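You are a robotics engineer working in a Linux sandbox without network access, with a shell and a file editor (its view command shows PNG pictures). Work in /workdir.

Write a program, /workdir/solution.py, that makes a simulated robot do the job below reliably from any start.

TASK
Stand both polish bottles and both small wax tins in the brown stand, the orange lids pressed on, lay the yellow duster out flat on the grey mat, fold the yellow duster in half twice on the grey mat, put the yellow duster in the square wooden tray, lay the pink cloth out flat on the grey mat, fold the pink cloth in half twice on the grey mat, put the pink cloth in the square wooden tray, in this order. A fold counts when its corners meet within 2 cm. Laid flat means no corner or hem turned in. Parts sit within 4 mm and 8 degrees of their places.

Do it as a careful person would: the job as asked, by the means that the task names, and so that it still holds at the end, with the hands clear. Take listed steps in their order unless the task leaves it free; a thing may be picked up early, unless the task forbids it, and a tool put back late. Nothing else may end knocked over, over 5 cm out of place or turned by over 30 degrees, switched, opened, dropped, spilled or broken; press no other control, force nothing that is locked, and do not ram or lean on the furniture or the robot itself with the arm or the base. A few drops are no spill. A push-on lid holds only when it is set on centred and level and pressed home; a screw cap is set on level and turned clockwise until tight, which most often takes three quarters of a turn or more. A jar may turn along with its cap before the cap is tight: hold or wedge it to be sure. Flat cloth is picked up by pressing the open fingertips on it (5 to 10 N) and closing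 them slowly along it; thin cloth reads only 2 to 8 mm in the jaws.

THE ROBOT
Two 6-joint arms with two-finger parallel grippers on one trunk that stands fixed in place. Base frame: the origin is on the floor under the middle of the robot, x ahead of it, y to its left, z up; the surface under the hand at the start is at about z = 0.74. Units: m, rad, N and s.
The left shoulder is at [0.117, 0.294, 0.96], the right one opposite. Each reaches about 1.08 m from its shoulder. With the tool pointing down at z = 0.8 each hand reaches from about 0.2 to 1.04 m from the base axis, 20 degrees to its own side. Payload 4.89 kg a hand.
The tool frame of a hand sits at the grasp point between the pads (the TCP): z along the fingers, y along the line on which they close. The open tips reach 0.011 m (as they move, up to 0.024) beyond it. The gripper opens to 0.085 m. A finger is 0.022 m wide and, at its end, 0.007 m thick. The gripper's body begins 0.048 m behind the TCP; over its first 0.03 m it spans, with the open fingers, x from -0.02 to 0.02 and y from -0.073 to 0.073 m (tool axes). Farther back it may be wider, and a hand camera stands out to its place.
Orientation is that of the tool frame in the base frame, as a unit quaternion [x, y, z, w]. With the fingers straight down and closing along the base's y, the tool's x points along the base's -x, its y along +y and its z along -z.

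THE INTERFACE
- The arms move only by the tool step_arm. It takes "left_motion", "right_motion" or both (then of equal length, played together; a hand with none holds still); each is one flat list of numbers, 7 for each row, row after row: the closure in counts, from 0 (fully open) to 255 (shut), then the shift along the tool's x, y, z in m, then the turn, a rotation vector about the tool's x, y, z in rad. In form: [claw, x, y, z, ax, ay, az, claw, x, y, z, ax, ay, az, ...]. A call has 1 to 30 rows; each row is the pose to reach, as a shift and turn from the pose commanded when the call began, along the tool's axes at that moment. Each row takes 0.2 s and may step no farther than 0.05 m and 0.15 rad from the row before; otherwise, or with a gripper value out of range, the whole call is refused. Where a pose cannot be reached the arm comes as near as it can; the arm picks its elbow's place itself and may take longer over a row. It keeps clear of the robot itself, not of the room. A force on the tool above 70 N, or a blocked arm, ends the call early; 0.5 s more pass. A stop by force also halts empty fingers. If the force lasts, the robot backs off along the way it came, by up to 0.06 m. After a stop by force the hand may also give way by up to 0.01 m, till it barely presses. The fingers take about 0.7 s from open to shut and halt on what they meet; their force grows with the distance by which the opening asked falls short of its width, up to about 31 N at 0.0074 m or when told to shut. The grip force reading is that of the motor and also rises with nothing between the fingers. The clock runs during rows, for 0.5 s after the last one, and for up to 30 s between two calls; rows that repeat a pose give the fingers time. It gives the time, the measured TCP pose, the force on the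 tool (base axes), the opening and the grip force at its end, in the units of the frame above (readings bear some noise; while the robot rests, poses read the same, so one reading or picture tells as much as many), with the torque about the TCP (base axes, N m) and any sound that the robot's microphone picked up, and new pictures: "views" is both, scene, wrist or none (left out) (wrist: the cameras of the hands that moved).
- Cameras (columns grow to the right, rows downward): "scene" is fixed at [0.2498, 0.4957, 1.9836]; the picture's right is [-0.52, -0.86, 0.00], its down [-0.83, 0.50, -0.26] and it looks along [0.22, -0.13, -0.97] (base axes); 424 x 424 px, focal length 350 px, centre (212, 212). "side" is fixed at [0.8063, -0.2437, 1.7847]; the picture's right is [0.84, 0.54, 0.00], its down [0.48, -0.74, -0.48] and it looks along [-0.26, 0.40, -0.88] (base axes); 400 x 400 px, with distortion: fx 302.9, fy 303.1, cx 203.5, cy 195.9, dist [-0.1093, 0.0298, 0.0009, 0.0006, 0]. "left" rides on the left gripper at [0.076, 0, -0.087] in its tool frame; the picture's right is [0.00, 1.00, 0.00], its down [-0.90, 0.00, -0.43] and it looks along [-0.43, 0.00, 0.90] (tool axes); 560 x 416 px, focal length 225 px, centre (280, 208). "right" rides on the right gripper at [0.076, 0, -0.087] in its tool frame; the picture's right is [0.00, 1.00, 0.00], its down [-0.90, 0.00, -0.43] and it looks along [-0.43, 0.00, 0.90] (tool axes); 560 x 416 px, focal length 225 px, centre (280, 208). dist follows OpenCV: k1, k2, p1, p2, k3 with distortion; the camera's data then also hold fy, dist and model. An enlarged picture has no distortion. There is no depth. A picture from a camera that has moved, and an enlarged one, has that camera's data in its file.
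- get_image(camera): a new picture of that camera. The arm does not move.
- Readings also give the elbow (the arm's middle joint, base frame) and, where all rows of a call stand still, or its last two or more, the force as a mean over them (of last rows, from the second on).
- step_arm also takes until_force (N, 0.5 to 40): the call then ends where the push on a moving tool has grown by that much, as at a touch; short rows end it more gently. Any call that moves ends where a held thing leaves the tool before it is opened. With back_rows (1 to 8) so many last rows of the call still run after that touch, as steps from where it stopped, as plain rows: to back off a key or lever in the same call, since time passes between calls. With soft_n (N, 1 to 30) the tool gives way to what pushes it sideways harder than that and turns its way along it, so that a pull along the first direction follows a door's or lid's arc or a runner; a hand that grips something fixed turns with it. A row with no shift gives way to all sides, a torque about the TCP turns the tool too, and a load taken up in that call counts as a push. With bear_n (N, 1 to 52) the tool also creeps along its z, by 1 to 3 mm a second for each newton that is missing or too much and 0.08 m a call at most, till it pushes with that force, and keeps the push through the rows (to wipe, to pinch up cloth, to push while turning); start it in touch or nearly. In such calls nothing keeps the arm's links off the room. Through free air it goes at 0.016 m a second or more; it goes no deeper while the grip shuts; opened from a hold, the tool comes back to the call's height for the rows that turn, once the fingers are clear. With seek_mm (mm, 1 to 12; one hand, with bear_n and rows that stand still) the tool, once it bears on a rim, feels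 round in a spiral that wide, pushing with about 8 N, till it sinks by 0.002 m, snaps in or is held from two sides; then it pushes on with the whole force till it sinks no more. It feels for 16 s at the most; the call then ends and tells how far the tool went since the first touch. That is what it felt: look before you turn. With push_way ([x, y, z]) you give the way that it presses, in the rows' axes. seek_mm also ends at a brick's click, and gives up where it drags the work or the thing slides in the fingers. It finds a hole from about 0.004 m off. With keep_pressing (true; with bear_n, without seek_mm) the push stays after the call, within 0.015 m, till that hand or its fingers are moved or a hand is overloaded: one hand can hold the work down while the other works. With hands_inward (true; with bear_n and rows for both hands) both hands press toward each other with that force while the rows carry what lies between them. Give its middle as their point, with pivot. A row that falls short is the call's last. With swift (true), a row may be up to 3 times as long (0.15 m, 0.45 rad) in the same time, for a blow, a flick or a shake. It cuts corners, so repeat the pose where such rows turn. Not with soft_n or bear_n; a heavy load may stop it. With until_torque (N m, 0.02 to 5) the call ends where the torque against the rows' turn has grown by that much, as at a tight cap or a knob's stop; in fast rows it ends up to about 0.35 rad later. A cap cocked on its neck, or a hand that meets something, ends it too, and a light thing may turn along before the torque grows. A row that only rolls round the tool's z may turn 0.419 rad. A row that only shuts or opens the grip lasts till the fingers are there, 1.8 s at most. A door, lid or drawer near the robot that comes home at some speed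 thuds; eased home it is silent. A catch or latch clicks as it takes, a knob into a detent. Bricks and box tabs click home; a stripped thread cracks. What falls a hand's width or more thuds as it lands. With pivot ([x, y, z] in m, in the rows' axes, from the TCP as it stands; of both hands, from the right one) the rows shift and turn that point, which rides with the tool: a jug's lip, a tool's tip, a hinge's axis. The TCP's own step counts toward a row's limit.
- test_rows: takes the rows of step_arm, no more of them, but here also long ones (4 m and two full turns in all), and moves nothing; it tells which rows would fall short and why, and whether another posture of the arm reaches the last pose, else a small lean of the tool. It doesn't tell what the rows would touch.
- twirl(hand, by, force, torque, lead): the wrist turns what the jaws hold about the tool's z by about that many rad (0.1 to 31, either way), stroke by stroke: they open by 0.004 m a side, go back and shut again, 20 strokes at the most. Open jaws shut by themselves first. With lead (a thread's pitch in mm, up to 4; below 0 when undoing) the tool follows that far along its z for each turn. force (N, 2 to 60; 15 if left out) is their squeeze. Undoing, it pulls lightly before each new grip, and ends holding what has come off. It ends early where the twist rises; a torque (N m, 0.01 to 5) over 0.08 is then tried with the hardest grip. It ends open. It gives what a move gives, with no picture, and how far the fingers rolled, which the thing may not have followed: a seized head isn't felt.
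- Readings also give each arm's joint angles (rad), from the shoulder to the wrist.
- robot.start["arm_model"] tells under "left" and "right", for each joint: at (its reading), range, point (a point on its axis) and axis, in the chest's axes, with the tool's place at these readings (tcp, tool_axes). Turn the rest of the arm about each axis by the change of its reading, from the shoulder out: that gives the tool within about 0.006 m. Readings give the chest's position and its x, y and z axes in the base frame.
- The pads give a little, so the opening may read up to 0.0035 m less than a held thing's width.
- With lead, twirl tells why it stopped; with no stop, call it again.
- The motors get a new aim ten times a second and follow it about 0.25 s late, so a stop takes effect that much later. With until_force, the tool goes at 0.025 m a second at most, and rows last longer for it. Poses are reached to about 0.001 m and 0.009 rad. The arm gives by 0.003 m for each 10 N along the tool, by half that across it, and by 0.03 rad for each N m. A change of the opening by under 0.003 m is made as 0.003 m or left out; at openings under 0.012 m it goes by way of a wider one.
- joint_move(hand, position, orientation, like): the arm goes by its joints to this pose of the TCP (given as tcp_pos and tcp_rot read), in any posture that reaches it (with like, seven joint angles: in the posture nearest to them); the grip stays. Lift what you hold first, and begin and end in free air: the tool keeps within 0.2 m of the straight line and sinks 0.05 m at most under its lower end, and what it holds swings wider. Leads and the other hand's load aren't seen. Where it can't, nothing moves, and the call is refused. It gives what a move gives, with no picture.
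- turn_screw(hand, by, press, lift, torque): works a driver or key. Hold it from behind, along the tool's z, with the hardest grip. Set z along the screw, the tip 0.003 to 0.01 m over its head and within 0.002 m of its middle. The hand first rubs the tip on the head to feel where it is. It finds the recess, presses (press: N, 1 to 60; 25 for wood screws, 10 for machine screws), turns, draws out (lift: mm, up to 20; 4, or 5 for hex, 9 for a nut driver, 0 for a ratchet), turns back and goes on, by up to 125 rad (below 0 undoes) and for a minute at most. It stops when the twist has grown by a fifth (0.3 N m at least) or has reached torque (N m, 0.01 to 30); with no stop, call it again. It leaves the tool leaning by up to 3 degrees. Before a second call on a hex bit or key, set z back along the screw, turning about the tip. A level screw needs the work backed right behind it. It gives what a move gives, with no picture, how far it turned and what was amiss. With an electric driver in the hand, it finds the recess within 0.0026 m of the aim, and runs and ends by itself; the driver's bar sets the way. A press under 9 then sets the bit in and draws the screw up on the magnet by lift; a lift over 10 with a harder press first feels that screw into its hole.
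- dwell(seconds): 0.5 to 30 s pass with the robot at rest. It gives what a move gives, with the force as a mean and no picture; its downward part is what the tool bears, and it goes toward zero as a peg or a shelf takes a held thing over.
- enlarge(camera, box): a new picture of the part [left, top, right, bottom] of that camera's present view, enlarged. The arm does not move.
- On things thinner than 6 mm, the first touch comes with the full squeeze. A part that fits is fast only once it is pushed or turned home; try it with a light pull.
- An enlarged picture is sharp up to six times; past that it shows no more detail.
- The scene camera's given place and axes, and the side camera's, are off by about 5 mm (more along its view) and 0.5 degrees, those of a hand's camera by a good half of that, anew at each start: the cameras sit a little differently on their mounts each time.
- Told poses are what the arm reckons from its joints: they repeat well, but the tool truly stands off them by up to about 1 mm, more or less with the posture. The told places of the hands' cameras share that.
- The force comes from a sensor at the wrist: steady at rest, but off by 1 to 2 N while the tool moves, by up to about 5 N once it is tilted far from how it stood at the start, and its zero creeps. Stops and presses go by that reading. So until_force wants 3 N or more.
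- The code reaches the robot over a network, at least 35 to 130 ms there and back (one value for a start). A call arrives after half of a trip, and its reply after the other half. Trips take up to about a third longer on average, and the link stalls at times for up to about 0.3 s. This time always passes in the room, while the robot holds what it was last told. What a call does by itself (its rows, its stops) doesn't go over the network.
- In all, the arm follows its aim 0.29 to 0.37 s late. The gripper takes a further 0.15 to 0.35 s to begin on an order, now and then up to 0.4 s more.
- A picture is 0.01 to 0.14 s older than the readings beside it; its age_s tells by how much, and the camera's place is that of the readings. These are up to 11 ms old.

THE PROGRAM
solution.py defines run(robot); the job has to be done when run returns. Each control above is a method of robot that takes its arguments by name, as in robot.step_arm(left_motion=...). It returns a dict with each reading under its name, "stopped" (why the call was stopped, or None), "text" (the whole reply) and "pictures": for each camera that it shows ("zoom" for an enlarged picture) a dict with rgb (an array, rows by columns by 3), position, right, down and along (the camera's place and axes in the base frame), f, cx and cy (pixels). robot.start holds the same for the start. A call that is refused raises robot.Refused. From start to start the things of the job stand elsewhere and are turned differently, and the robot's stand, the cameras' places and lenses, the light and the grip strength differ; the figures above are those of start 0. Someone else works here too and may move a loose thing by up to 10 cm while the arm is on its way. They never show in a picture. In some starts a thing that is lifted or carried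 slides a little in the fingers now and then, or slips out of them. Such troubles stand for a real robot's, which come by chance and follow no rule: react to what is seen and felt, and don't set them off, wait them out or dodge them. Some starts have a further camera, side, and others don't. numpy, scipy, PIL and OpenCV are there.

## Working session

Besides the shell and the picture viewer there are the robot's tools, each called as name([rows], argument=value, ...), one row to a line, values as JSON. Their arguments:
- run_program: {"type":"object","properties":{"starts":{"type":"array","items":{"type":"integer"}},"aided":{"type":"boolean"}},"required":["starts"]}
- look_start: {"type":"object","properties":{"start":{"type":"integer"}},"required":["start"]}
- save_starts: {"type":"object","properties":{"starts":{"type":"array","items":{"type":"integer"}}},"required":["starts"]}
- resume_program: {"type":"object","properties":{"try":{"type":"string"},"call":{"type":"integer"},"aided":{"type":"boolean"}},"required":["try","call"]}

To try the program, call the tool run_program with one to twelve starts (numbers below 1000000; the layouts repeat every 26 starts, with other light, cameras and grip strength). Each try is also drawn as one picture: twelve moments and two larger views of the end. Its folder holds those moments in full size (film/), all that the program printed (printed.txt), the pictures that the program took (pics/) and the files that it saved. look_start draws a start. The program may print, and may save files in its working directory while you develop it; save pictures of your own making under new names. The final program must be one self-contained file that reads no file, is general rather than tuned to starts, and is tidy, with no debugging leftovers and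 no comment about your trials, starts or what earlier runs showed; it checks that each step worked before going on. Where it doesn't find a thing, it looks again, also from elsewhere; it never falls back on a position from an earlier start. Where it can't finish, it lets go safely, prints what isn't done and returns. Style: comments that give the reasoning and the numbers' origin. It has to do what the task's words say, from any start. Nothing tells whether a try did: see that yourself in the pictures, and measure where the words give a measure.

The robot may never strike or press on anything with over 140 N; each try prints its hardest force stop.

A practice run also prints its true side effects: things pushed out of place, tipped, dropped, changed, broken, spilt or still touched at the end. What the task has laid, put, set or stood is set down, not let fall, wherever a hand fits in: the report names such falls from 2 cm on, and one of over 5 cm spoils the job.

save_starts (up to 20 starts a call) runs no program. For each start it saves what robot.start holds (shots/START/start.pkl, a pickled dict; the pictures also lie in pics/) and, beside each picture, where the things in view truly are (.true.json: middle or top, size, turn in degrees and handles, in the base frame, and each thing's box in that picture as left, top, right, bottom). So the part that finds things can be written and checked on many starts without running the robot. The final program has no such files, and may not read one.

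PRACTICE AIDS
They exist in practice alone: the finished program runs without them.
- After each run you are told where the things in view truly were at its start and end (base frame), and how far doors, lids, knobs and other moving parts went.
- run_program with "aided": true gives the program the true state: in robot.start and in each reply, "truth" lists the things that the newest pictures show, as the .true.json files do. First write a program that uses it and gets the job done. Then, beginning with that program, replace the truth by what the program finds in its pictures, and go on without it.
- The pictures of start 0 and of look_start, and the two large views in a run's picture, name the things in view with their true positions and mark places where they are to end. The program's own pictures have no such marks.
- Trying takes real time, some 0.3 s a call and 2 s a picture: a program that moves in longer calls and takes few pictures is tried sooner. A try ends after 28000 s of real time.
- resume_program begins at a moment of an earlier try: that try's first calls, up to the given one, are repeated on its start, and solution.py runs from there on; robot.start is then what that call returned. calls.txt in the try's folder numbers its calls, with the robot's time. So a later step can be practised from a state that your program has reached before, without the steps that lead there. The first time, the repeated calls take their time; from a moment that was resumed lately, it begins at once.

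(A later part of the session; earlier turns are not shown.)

View /workdir/tmp/m.png

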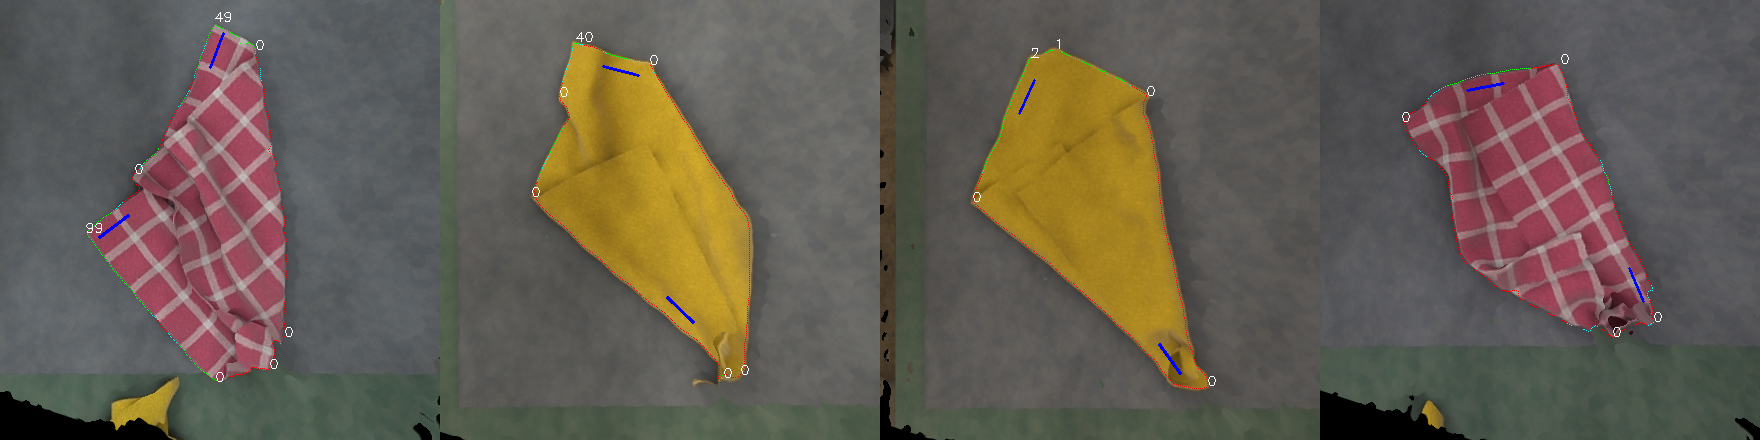

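```bash
cd /workdir && ls && wc -l src/*.py && cat build.sh && cat exp/c1.py
```

```text
__pycache__
build.sh
exp
log.txt
pics
runs
shots
solution.py
src
start0
tmp
   67 src/00_head.py
  143 src/10_arms.py
  165 src/20_camera.py
  233 src/30_rig.py
  348 src/40_parts.py
  142 src/50_scan.py
  313 src/60_cloth.py
 1411 total
#!/bin/bash
# ./build.sh exp/x.py : dev build with that main;  ./build.sh dev : real main with logs;  ./build.sh final
cd /workdir
case "$1" in
 final) cat src/*.py | grep -v '# dev$' | python3 -c "
import sys,re
s=sys.stdin.read(); s=re.sub(r'\n{4,}','\n\n\n',s); print(s.rstrip())" > solution.py ;;
 dev) cat src/*.py > solution.py ;;
 *) cat src/*.py "$@" > solution.py ;;
esac
python3 -m py_compile solution.py && cp solution.py tmp/sol.py


def run(robot):
    rig = Rig(robot)
    h = int(round(robot.start['pictures']['scene']['position'][0] * 1e4))
    rig.survey()
    pickle.dump((rig.mount, rig.grey, rig.mat), open('rig.pkl', 'wb'))
    c = Cloth(rig, YELLOW if h % 2 else PINK)
    try:
        c.spread(6)
        note('FLAT')
    except Trouble as e:
        note('FAILED', e)
    note('end', rig.state['time'], time.time() - _T0)
```

```bash
cd /workdir && cat src/00_head.py src/10_arms.py src/20_camera.py
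```

```text
"""Polish stand and cloth folding for a two-armed robot.

The job: stand two bottles and two tins in the stand and press the lids on; then, for each of two
cloths, lay it flat on the mat, fold it twice and put it in the tray.

Everything is measured with the hand cameras, which are first calibrated on the mat's grain. Each
step is a loop of look, act and look again, so a slip or a moved thing only costs another round.
Lengths are in m, angles in rad, forces in N, all in the base frame unless said otherwise.
"""
import itertools
import pickle  # dev
import time  # dev
from dataclasses import dataclass

import cv2
import numpy as np
from scipy.optimize import least_squares
from scipy.spatial.transform import Rotation

np.set_printoptions(precision=4, suppress=True, linewidth=200)  # dev
_LOG = open('log.txt', 'w')  # dev
_T0 = time.time()  # dev
def note(*a): _LOG.write(' '.join(str(x) for x in a) + '\n'); _LOG.flush()  # dev

LEFT, RIGHT = 'left', 'right'
HANDS = (LEFT, RIGHT)
SIDE = {LEFT: 1, RIGHT: -1}

# The bench, which stands square to the robot. Its place is found anew at each start.
TABLE_Z = 0.740
MAT_Z = TABLE_Z + 0.002
MAT_HALF = np.array([0.275, 0.25])
BENCH = np.array([[-0.305, -0.585], [0.325, 0.585]])    # its corners, from the middle of the mat
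WALLS = BENCH[1] + 0.01             # the back wall and the left wall

JAW = 0.085                         # full opening


class Trouble(Exception):
    """A move or a step did not go as planned; the caller looks again and decides."""


def unit(v):
    return np.asarray(v, float) / (np.linalg.norm(v) + 1e-12)


def way(angle):
    """The level unit vector at this angle from the x axis."""
    return np.array([np.cos(angle), np.sin(angle)])


def bearing(v):
    return np.arctan2(v[1], v[0])


def across(v):
    """v turned a quarter turn to the left."""
    return np.array([-v[1], v[0]])


def wrap(angle, period=2 * np.pi):
    return (angle + period / 2) % period - period / 2


def dist(a, b):
    return float(np.linalg.norm(np.asarray(a) - np.asarray(b)))


# ---------------------------------------------------------------------------------------------
# Arm geometry
#
# A pose is six numbers: x, y, z, yaw, lean_x, lean_y. The tool points down, is turned by yaw and
# then leaned so that the fingers point along the lean vector by its length in rad. At yaw 0 the
# jaws close along y and the camera is on the robot's side. Straight blends of such poses never
# wind the wrist past its stop, as blends of quaternions might.
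# ---------------------------------------------------------------------------------------------
DOWN = np.diag([-1.0, 1.0, -1.0])
# Link lengths, read off robot.start["arm_model"].
SHOULDER = {hand: np.array([0.06, 0.42 * SIDE[hand], 0.96]) for hand in HANDS}
UPPER_ARM, FOREARM, INSET, WRIST, TOOL = 0.425, 0.392, 0.134, 0.0997, 0.2422
SPAN = (0.23, 0.803)    # shoulder to wrist: clear of the shoulder, and 2 % short of a straight arm
ROLL_LIMIT = 2.95       # the last joint stops at 3.05
# Balls (x, y, z, radius; tool axes) that cover fingers, knuckles, body, camera, cable box, wrist.
TOOL_BALLS = np.array([[0, 0, -0.01, 0.022], [0, 0.025, -0.055, 0.03], [0, -0.025, -0.055, 0.03],
                       [0, 0, -0.10, 0.043], [0.085, 0, -0.11, 0.035], [-0.05, 0, -0.11, 0.033],
                       [0, 0, -0.15, 0.045], [0, 0, -0.20, 0.045], [0, 0, -0.242, 0.05],
                       [0, 0, -0.275, 0.045]])


def pose(xy, z, yaw=0.0, lean=(0.0, 0.0)):
    return np.array([xy[0], xy[1], z, yaw, lean[0], lean[1]], float)


def raised(q, by):
    return q + np.array([0, 0, by, 0, 0, 0])


def at_height(q, z):
    return raised(q, z - q[2])


def frames(poses):
    """The tool's axes (as columns) for each pose."""
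    q = np.atleast_2d(poses)
    zero = np.zeros(len(q))
    lean = Rotation.from_rotvec(np.column_stack([q[:, 5], -q[:, 4], zero]))
    return (lean * Rotation.from_rotvec(np.column_stack([zero, zero, q[:, 3]]))).as_matrix() @ DOWN


def heading(hand, xy):
    """Bearing of the arm's plane when its wrist is over xy; the wrist sits INSET off that plane."""
    d = np.asarray(xy)[..., :2] - SHOULDER[hand][:2]
    inset = np.arcsin(np.minimum(1, INSET / np.linalg.norm(d, axis=-1)))
    return np.arctan2(d[..., 1], d[..., 0]) + SIDE[hand] * inset


class Posture:
    """Elbow-up inverse kinematics for a list of poses, with the arm as a chain of balls."""

    def __init__(self, hand, poses):
        q = np.atleast_2d(poses)
        axes = frames(q)
        wrist = q[:, :3] - TOOL * axes[:, :, 2]
        psi = heading(hand, wrist)
        ahead = np.column_stack([np.cos(psi), np.sin(psi), 0 * psi])
        normal = np.column_stack([-np.sin(psi), np.cos(psi), 0 * psi])
        outward = SIDE[hand] * normal
        link = np.cross(axes[:, :, 2], normal)
        link /= np.linalg.norm(link, axis=1, keepdims=True)
        knuckle = wrist - WRIST * link
        reach = knuckle + INSET * outward - SHOULDER[hand]
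        self.span = np.linalg.norm(reach, axis=1)
        roll = np.arctan2(np.sum(np.cross(axes[:, :, 0], link) * axes[:, :, 2], axis=1),
                          -np.sum(link * axes[:, :, 0], axis=1))
        rough = psi - q[:, 3]
        self.roll = rough + wrap(roll - rough)

        bend = (UPPER_ARM ** 2 + self.span ** 2 - FOREARM ** 2) / (2 * UPPER_ARM * self.span)
        rise = np.arctan2(reach[:, 2], np.sum(reach * ahead, axis=1)) + np.arccos(np.clip(bend, -1, 1))
        upper = UPPER_ARM * (np.cos(rise)[:, None] * ahead + np.sin(rise)[:, None] * [0, 0, 1])
        elbow = SHOULDER[hand] + upper
        balls = [(q[:, :3] + axes @ b[:3], b[3]) for b in TOOL_BALLS]
        balls += [(wrist - t * link, 0.047) for t in (0.05, 0.1, 0.125)]
        balls += [(knuckle + t * outward, 0.047) for t in (0.06, 0.12, 0.16)]
        balls += [(elbow + t * (reach - upper), 0.047) for t in (0.17, 0.33, 0.5, 0.67, 0.83)]
        balls += [(elbow - t * outward, 0.068) for t in (0.0, 0.08, 0.15)]
        balls += [(elbow - INSET * outward - t * upper, 0.062) for t in (0.2, 0.4, 0.6, 0.8, 1.0)]
        self.centres = np.stack([b[0] for b in balls], axis=1)
        self.radii = np.array([b[1] for b in balls])

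    def in_reach(self):
        return (self.span > SPAN[0]) & (self.span < SPAN[1]) & (np.abs(self.roll) < ROLL_LIMIT)

    def room(self, corner):
        """Clearance to the two walls that meet at corner and, fingers aside, to the bench."""
        walls = corner - self.centres[:, :, :2] - self.radii[:, None]
        bench = self.centres[:, 3:, 2] - self.radii[3:] - TABLE_Z
        return np.minimum(walls.min(axis=(1, 2)), bench.min(axis=1))

    def gap_to(self, other):
        """Clearance to the other arm, pose by pose (either may hold a single pose)."""
        d = np.linalg.norm(self.centres[:, :, None] - other.centres[:, None], axis=-1)
        return (d - self.radii[:, None] - other.radii).min(axis=(1, 2))


def backed(poses, by):
    """The poses drawn back along the fingers: from where the tips are to be to where the TCP is."""
    q = np.array(poses, float)
    q[..., :3] -= by * frames(q)[:, :, 2].reshape(q[..., :3].shape)
    return q


def within_reach(hand, poses, back=0.0):
    """The poses, each leaned along the arm by the least angle that brings it into reach.

    With back, they give a point that far beyond the TCP, and the TCP's poses are returned.
    """
    q = np.array(np.atleast_2d(poses), float)
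    ahead = way(heading(hand, q)).T
    for _ in range(45):
        span = Posture(hand, backed(q, back)).span
        step = 0.02 * ((span > SPAN[1] - 0.003).astype(float) - (span < SPAN[0] + 0.003))
        if not step.any():
            break
        q[:, 4:6] += step[:, None] * ahead
    return backed(q if np.ndim(poses) == 2 else q[0], back)


def blend(paths, step=0.045):
    """Fills in waypoints, for all hands alike, till each step is short enough for one row."""
    paths = {hand: np.array(path, float) for hand, path in paths.items()}
    dense = {hand: [] for hand in paths}
    for i in range(1, len(next(iter(paths.values())))):
        count = 1
        for path in paths.values():
            d = path[i] - path[i - 1]
            turn = abs(d[3]) + np.hypot(d[4], d[5])
            count = max(count, int(np.ceil(max(np.linalg.norm(d[:3]) / step, turn / 0.14))))
        for hand, path in paths.items():
            dense[hand] += list(np.linspace(path[i - 1], path[i], count + 1)[1:])
    return {hand: np.array(rows) for hand, rows in dense.items()}



def thin_out(path, step):
    """Waypoints along the same path, evenly spaced; a radian of turn counts as 0.15 m."""
    path = np.array(path)
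    run = np.r_[0, np.cumsum(np.linalg.norm(np.diff(path[:, :4], axis=0) * [1, 1, 1, 0.15], axis=1))]
    marks = np.linspace(0, run[-1], int(run[-1] / step) + 2)
    return np.column_stack([np.interp(marks, run, column) for column in path.T])

# ---------------------------------------------------------------------------------------------
# Pictures
# ---------------------------------------------------------------------------------------------
CAMERA_AT = np.array([0.076, 0, -0.087])                                # in the tool's axes
CAMERA_AXES = np.array([[0, 1, 0], [-0.903, 0, -0.43], [-0.43, 0, 0.903]])  # right, down, along
CLEAR_SIGHT = np.array([-0.14, 0, 0.99])    # meets the bench midway in the view above the fingers


class View:
    """A picture with its camera. mount corrects a hand camera: turn and shift in its own axes."""

    def __init__(self, picture, mount=None):
        self.picture = picture
        self.rgb = picture['rgb']
        self.on_hand = mount is not None
        self.axes = np.array([picture['right'], picture['down'], picture['along']], float)
        self.place = np.array(picture['position'], float)
        if self.on_hand:
            self.place = self.place + mount[3:] @ self.axes
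            self.axes = Rotation.from_rotvec(mount[:3]).as_matrix() @ self.axes
        # The told centre counts from the picture's edge, array indices from a pixel's middle.
        self.lens = np.array([[picture['f'], 0, picture['cx'] - 0.5],
                              [0, picture.get('fy', picture['f']), picture['cy'] - 0.5], [0, 0, 1]])

    def pixel(self, points):
        h = (np.asarray(points) - self.place) @ (self.lens @ self.axes).T
        return h[..., :2] / h[..., 2:]

    def ray(self, pixels):
        pixels = np.asarray(pixels, float)
        h = np.concatenate([pixels, np.ones(pixels.shape[:-1] + (1,))], axis=-1)
        return h @ np.linalg.inv(self.lens @ self.axes).T

    def ground(self, pixels, z):
        """Where the pixels' rays meet the level z (x and y only)."""
        d = self.ray(pixels)
        return self.place[:2] + d[..., :2] * (z - self.place[2]) / d[..., 2:]

    def free(self):
        """1 where the hand's own open fingers cannot be in the picture."""
        v, u = np.indices(self.rgb.shape[:2])
        x = np.abs(u - self.lens[0, 2]) / self.lens[0, 0]
        y = (v - self.lens[1, 2]) / self.lens[1, 1]
        free = (y < 0.13) | ((x < 0.26) & (y < 0.62)) | ((x > 0.64) & (y < 0.40))
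        return (free | (not self.on_hand)).astype(np.float32)

    def chroma(self, grey=(100, 100, 100)):
        """log(R/G), log(B/G) and log(G), each against the given grey: free of cast and exposure."""
        log = np.log((cv2.GaussianBlur(self.rgb.astype(np.float32), (0, 0), 0.7) + 2)
                     / (np.asarray(grey, np.float32) + 2))
        return log[..., 0] - log[..., 1], log[..., 2] - log[..., 1], log[..., 1]

    def grain(self, coarse=3.0):
        """Fine texture at even contrast, with shadows and shading taken out."""
        g = cv2.GaussianBlur(np.log(self.rgb.astype(np.float32).sum(axis=2) + 10), (0, 0), 0.7)
        g -= cv2.GaussianBlur(g, (0, 0), coarse)
        return g / np.sqrt(cv2.GaussianBlur(g * g, (0, 0), coarse) + 1e-5)


class Grid:
    """A map of part of the bench: columns run along x, rows along y."""

    def __init__(self, centre, half, cell):
        self.cell = cell
        self.origin = np.asarray(centre)[:2] - half
        self.size = tuple(int(n) for n in np.ceil(2 * np.broadcast_to(half, 2) / cell))

    def xy(self, cells):
        return self.origin + self.cell * np.asarray(cells, float)

    def cells(self, xy):
        return (np.asarray(xy) - self.origin) / self.cell

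    def points(self):
        return self.xy(np.dstack(np.meshgrid(np.arange(self.size[0]), np.arange(self.size[1]))))

    def draw(self, view, image, z):
        """The view's image as it would lie on the level z, or on a map of heights."""
        if np.ndim(z):
            pixels = view.pixel(np.dstack([self.points(), z])).astype(np.float32)
            return cv2.remap(image, pixels, None, cv2.INTER_LINEAR)
        plane = np.column_stack([[self.cell, 0, 0], [0, self.cell, 0], [*self.origin, z] - view.place])
        return cv2.warpPerspective(image, view.lens @ view.axes @ plane, self.size,
                                   flags=cv2.INTER_LINEAR | cv2.WARP_INVERSE_MAP)

    def read(self, image, xy):
        cells = np.clip(np.round(self.cells(xy)).astype(int), 0, np.array(self.size) - 1)
        return image[cells[..., 1], cells[..., 0]]


def peak_shift(before, top, after):
    """Where a parabola through three samples peaks, in steps from the middle one."""
    return np.clip(0.5 * (before - after) / np.minimum(before - 2 * top + after, -1e-9), -1, 1)


def find_mat(views):
    """The mat's middle: where a band inside its rim is grey and a band outside is bench green."""
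    grid = Grid((0.7, 0.15), np.array([0.7, 0.9]), 0.004)
    inner, band = np.round(MAT_HALF / grid.cell).astype(int), 6
    weight, green = 0, 0
    for view in views:
        red, blue, _ = view.chroma()
        index = np.where(np.abs(red - blue) < 0.3, -(red + blue) / 2, 0)
        seen = grid.draw(view, view.free(), MAT_Z)
        green += seen * grid.draw(view, np.clip(index, 0, 0.15).astype(np.float32), MAT_Z)
        weight += seen
    green = green / np.maximum(weight, 1)

    def box(grow):
        return cv2.boxFilter(green, -1, tuple(int(n) for n in 2 * (inner + grow) + 1), normalize=False,
                             borderType=cv2.BORDER_CONSTANT)

    score = (box(band) - 2 * box(0) + box(-band)) / (4 * band * inner.sum())
    _, best, _, cell = cv2.minMaxLoc(score)
    note('mat', grid.xy(cell), best)  # dev
    # A clean rim scores 0.12; a single green edge elsewhere scores a quarter of that.
    return grid.xy(cell) if best > 0.045 else None


def fit_mount(pictures, mat):
    """The camera's true seat on the hand, from patches of the mat's grain seen in several views.

    Returns the mount and what is left of the mismatch, or None if too few patches were matched.
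    """
    grid = Grid(mat, MAT_HALF - 0.012, 0.0012)
    views = [View(p, np.zeros(6)) for p in pictures]
    maps = [grid.draw(v, v.grain(6.0), MAT_Z) for v in views]
    half, search = 18, 14
    kernel = np.ones((2 * (half + search) + 1,) * 2, np.uint8)
    seen = []
    for view in views:
        red, blue, _ = view.chroma(np.median(grid.draw(view, view.rgb, MAT_Z)[
            grid.draw(view, view.free(), MAT_Z) > 0.5], axis=0))
        bare = view.free() * (np.hypot(red, blue) < 0.15)
        seen.append(cv2.erode(grid.draw(view, bare, MAT_Z), kernel, borderValue=0) > 0.3)
    matches = []
    for a, b in itertools.combinations(range(len(views)), 2):
        here, there = [], []
        for row, col in np.argwhere((seen[a] & seen[b])[::24, ::24]) * 24:
            far = half + search
            fit = cv2.matchTemplate(maps[b][row - far:row + far + 1, col - far:col + far + 1],
                                    maps[a][row - half:row + half + 1, col - half:col + half + 1],
                                    cv2.TM_CCOEFF_NORMED)
            _, best, _, (u, v) = cv2.minMaxLoc(fit)
            if best > 0.35 and 0 < u < 2 * search and 0 < v < 2 * search:
                here.append((col, row, 0))
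                there.append((col + u - search + peak_shift(*fit[v, u - 1:u + 2]),
                              row + v - search + peak_shift(*fit[v - 1:v + 2, u]), 0))
        if here:
            ends = [np.array(cells) * grid.cell + [*grid.origin, MAT_Z] for cells in (here, there)]
            matches.append((a, views[a].pixel(ends[0]), b, views[b].pixel(ends[1])))
    if sum(len(m[1]) for m in matches) < 60:
        return None
    spread = np.array([0.005] * 3 + [0.003, 0.003, 0.005])    # the told doubt in the mount

    def mismatch(x):
        seats = [View(p, x * spread) for p in pictures]
        return np.concatenate([(seats[a].ground(here, MAT_Z) - seats[b].ground(there, MAT_Z)).ravel()
                               for a, here, b, there in matches])

    x = least_squares(lambda x: np.r_[mismatch(x) / 0.0005, x], np.zeros(6), loss='soft_l1').x
    note('mount', x * spread * 1000, sum(len(m[1]) for m in matches), np.median(np.abs(mismatch(0 * x))), np.median(np.abs(mismatch(x))))  # dev
    return x * spread, float(np.median(np.abs(mismatch(x))))
```

```bash
cd /workdir && cat src/30_rig.py
```

```text
# ---------------------------------------------------------------------------------------------
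# The robot: moves, looks and what it has learnt about its cameras and the bench
# ---------------------------------------------------------------------------------------------
TRAVEL_Z = 0.93     # the fingertips clear the bottles in the stand (0.84) by 6 cm


class Rig:
    def __init__(self, robot):
        self.robot = robot
        self.state = robot.start
        self.opening = {hand: JAW for hand in HANDS}
        self.mount = {hand: np.zeros(6) for hand in HANDS}
        self.grey = {}      # the mat's colour as each hand's camera sees it
        self.pressed = False
        self.snaps = 0
        self.mat = None
        self.corner = np.array([np.inf, np.inf])    # where the two walls meet

    # ----- readings

    def axes(self, hand):
        return Rotation.from_quat(self.state[hand + '_tcp_rot']).as_matrix()

    def pose(self, hand):
        axes, place = self.axes(hand), np.array(self.state[hand + '_tcp_pos'])
        lean = unit(axes[:2, 2]) * np.arccos(np.clip(-axes[2, 2], -1, 1))
        level = Rotation.from_rotvec([-lean[1], lean[0], 0]).apply(axes[:, 0])
        # The last joint's reading settles which whole turn the yaw is in.
        rough = heading(hand, place) + SIDE[hand] * self.state[hand + '_joint angles'][6]
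        return pose(place, place[2], rough + wrap(bearing(-level) - rough), lean)

    def gap(self, hand):
        return self.state[hand + '_finger_gap']

    def force(self, hand):
        return np.array(self.state.get(hand + '_mean force', self.state[hand + '_wrist_force']))

    def on_bench(self, xy):
        return bool(np.all((BENCH[0] < xy - self.mat) & (xy - self.mat < BENCH[1])))

    # ----- moving

    def clearance(self, paths):
        """The least room to walls, bench and other arm along dense paths; below 0 if out of reach."""
        arms = {hand: Posture(hand, paths.get(hand, self.pose(hand))) for hand in HANDS}
        if not all(arms[hand].in_reach().all() for hand in paths):
            return -1.0
        return min([arms[LEFT].gap_to(arms[RIGHT]).min()]
                   + [arms[hand].room(self.corner).min() for hand in paths])

    def move(self, paths, gap=None, step=0.045, hold=0, **options):
        """Takes each hand through its waypoints and returns why it stopped, if asked to stop.

        A waypoint is a pose, or a pose with the opening as a seventh number. gap is an opening to
        go to on the way to the first waypoint, hold a number of rows to stand still at the end.
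        """
        full = {}
        for hand, path in paths.items():
            full[hand] = [np.r_[self.pose(hand), self.opening[hand]]]
            for q in np.atleast_2d(path) if np.ndim(path[0]) == 0 else path:
                opening = q[6] if len(q) > 6 else full[hand][-1][6] if gap is None else gap
                full[hand].append(np.r_[q[:6], opening])
            full[hand] += full[hand][-1:] * hold
        rows = blend(full, step)
        while len(next(iter(rows.values()))):
            ends = {hand: rows[hand][:30][-1] for hand in rows}
            shift = max(dist(self.pose(hand)[:3], ends[hand][:3]) for hand in rows)
            motions = {hand + '_motion': self._rows(hand, rows[hand][:30]) for hand in rows}
            try:
                self.state = self.robot.step_arm(**motions, **options)
            except self.robot.Refused as refusal:
                raise Trouble(str(refusal)) from refusal
            ex = [l for l in self.state['text'].split('\n') if not l.startswith(('time', 'left_', 'right_', 'chest', 'left joints', 'right joints', 'pictures')) and 'changed by as much' not in l]  # dev
            if ex: note('  !!', self.state['time'], ex)  # dev
            self.opening.update({hand: ends[hand][6] for hand in rows})
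            self.snaps += any('snap' in line for line in self.state['text'].split('\n') if 'heard' in line)
            stopped = self.state['stopped']
            if stopped and 'as much as was asked' in stopped:
                return stopped
            if stopped:
                raise Trouble(stopped)
            # A press leaves the hand's aim up to 2 cm under its place, so the next lift ends low.
            limit = 0.03 if self.pressed else 0.012
            self.pressed = 'bear_n' in options or (self.pressed and shift < 0.01)
            if not self.pressed and any(dist(self.pose(hand)[:3], ends[hand][:3]) > limit for hand in rows):
                raise Trouble('a hand fell short of its pose')
            rest = {hand: [np.r_[self.pose(hand), self.opening[hand]], *rows[hand][30:]] for hand in rows}
            rows = blend(rest, 0.049)
        return None

    def _rows(self, hand, poses):
        """Poses as step_arm rows: shifts and turns from the present pose, in the tool's axes."""
        axes = self.axes(hand)
        shift = (poses[:, :3] - self.state[hand + '_tcp_pos']) @ axes
        turn = Rotation.from_matrix(axes.T @ frames(poses)).as_rotvec()
        closure = np.clip(255 * (1 - poses[:, 6] / JAW), 0, 255)
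        return np.column_stack([closure, shift, turn]).ravel().tolist()

    def set_gap(self, hands, gap, **options):
        return self.move({hand: self.pose(hand) for hand in hands}, gap, **options)

    def withdraw(self, goals):
        """Takes empty hands away. Leaving a pressed thing can be told as its loss, which is no matter."""
        try:
            self.move(goals)
        except Trouble:
            self.move(goals)

    def route(self, goals, floor=TRAVEL_Z):
        """Dense paths to the goals that rise to floor first and come down from it last."""
        paths = {}
        for hand, goal in goals.items():
            here = self.pose(hand)
            far = dist(here[:2], goal[:2]) > 0.02 or abs(here[3] - goal[3]) > 0.2
            low = floor if far else 0
            paths[hand] = [here, at_height(here, max(here[2], low)), at_height(goal, max(goal[2], low)), goal]
        dense = blend(paths)
        moving = np.any([np.abs(np.diff(np.vstack([paths[hand][0], dense[hand]]), axis=0)).max(axis=1) > 1e-6
                         for hand in goals], axis=0)
        moving[-1] = True
        return {hand: within_reach(hand, dense[hand][moving]) for hand in goals}

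    def travel(self, goals, gap=None, floor=TRAVEL_Z, hold=0):
        """Free moves to the goals: together if there is room, else in turn, by way of the parks."""
        paths = self.route(goals, floor)
        if self.clearance(paths) < 0.005:
            for hand in (RIGHT, LEFT):
                away = self.route({hand: self.park(hand)})
                if self.clearance(away) > -0.02:
                    self.move(away, step=0.049)
                paths = self.route(goals, floor)
                if self.clearance(paths) >= 0.005:
                    break
            else:
                for hand in goals:
                    paths = self.route({hand: goals[hand]}, floor)
                    if self.clearance(paths) < 0:
                        raise Trouble('no clear way for the %s hand' % hand)
                    self.move(paths, gap, 0.049, hold)
                return
        self.move(paths, gap, 0.049, hold)

    def park(self, hand):
        """A pose high up at the hand's own side of the mat, out of the other's way."""
        xy = np.array([0.5, 0.42 * SIDE[hand]]) if self.mat is None else np.array(
            [min(self.mat[0] - 0.05, 0.62), self.mat[1] + (0.36 if hand == LEFT else -0.45)])
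        return within_reach(hand, pose(xy, 1.05, heading(hand, xy)))

    # ----- looking

    def look(self, hand, box=None):
        """A picture from a hand's camera, enlarged to the pixel box if one is given."""
        if box is None:
            reply = self.robot.get_image(camera=hand)
        else:
            reply = self.robot.enlarge(camera=hand, box=[int(round(n)) for n in box])
        self.truth = reply.get('truth')  # dev
        return View(reply['pictures'][hand if box is None else 'zoom'], self.mount[hand])

    def look_at(self, hand, centre, half, z=MAT_Z):
        """An enlarged picture of the square round centre, from where the hand stands."""
        axes = self.axes(hand)
        camera = axes @ CAMERA_AXES.T
        local = np.array([[centre[0] + dx, centre[1] + dy, z] for dx in (-half, half) for dy in (-half, half)])
        local = (local - self.state[hand + '_tcp_pos'] - axes @ CAMERA_AT) @ camera
        told = self.robot.start['pictures'][hand] if 'pictures' in self.robot.start else self.look(hand).picture
        pixels = told['f'] * local[:, :2] / np.maximum(local[:, 2:], 0.02) + [told['cx'], told['cy']]
        size = np.array(told['rgb'].shape[1::-1])
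        low = np.clip(pixels.min(axis=0), 0, size - 60)
        return self.look(hand, [*low, *np.clip(pixels.max(axis=0), low + 60, size)])

    def vantage(self, hand, centre, height, yaw=0.0, offset=(0, 0)):
        """The pose that puts the camera this high over centre, which it sees above the fingers."""
        q = pose(centre, MAT_Z + height - 0.087, yaw)
        for _ in range(4):
            axes = frames(q)[0]
            sight = axes @ CLEAR_SIGHT
            camera = np.r_[centre + np.asarray(offset), MAT_Z] + sight * height / sight[2]
            goal = np.r_[camera - axes @ CAMERA_AT, q[3:]]
            reached = within_reach(hand, goal)
            q = np.r_[goal[:4], (goal[4:] + reached[4:]) / 2]
        return reached

    # ----- getting to know the place

    def survey(self):
        """Finds the mat, calibrates both hand cameras on it and takes its grey as their white."""
        start = self.robot.start['pictures']
        views = [View(start[name], self.mount.get(name)) for name in ('scene', *HANDS) if name in start]
        self.mat = find_mat(views)
        for hand in HANDS:
            if self.mat is None:
                self.travel({hand: raised(self.pose(hand), 0.12)}, JAW, hold=1)
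                views.append(self.look(hand))
                self.mat = find_mat(views)
        if self.mat is None:
            raise Trouble('the mat was not found')
        self.corner = self.mat + WALLS
        for hand in HANDS:
            self.travel({h: self.park(h) for h in HANDS if h != hand})
            views = self.calibrate(hand)
            if hand == LEFT:
                self.travel({LEFT: self.vantage(LEFT, self.mat - [0.05, 0], 0.5)}, hold=1)
                closer = find_mat([self.look(LEFT)] + views)
                if closer is not None and dist(closer, self.mat) < 0.04:
                    self.mat, self.corner = closer, closer + WALLS

    def calibrate(self, hand):
        # The part of the mat nearest to the arm, but not so near that the arm is cramped.
        spot = np.clip(SHOULDER[hand][:2] + [0.5, 0], self.mat - MAT_HALF + 0.13, self.mat + MAT_HALF - 0.13)
        psi = heading(hand, spot)
        # Turns reveal the camera's offset, shifts its roll and height, two heights its tilt.
        stations = [(0.30, -1.2, (0, 0)), (0.20, -0.5, (0, 0.03)), (0.20, 0.5, (0, -0.03)),
                    (0.30, 1.2, (0, 0)), (0.32, 0, (-0.05, 0.07)), (0.32, 0, (-0.05, -0.07))]
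        pictures = []
        for _ in range(2):
            for height, turn, offset in stations:
                goal = self.vantage(hand, spot, height, psi + turn, offset)
                if self.clearance({hand: goal}) > 0.01:
                    self.travel({hand: goal}, JAW, floor=0.85, hold=2)
                    pictures.append(self.look(hand).picture)
            fit = fit_mount(pictures, self.mat)
            if fit is not None and fit[1] < 0.0006:
                self.mount[hand] = fit[0]
                break
            spot = spot + 0.05 * unit(self.mat - spot)
        pickle.dump((pictures, self.mat), open('cal_%s.pkl' % hand, 'wb'))  # dev
        views = [View(p, self.mount[hand]) for p in pictures]
        patch = Grid(spot, 0.06, 0.004)
        self.grey[hand] = np.median([patch.draw(v, v.rgb, MAT_Z) for v in views], axis=(0, 1, 2))
        return views
```

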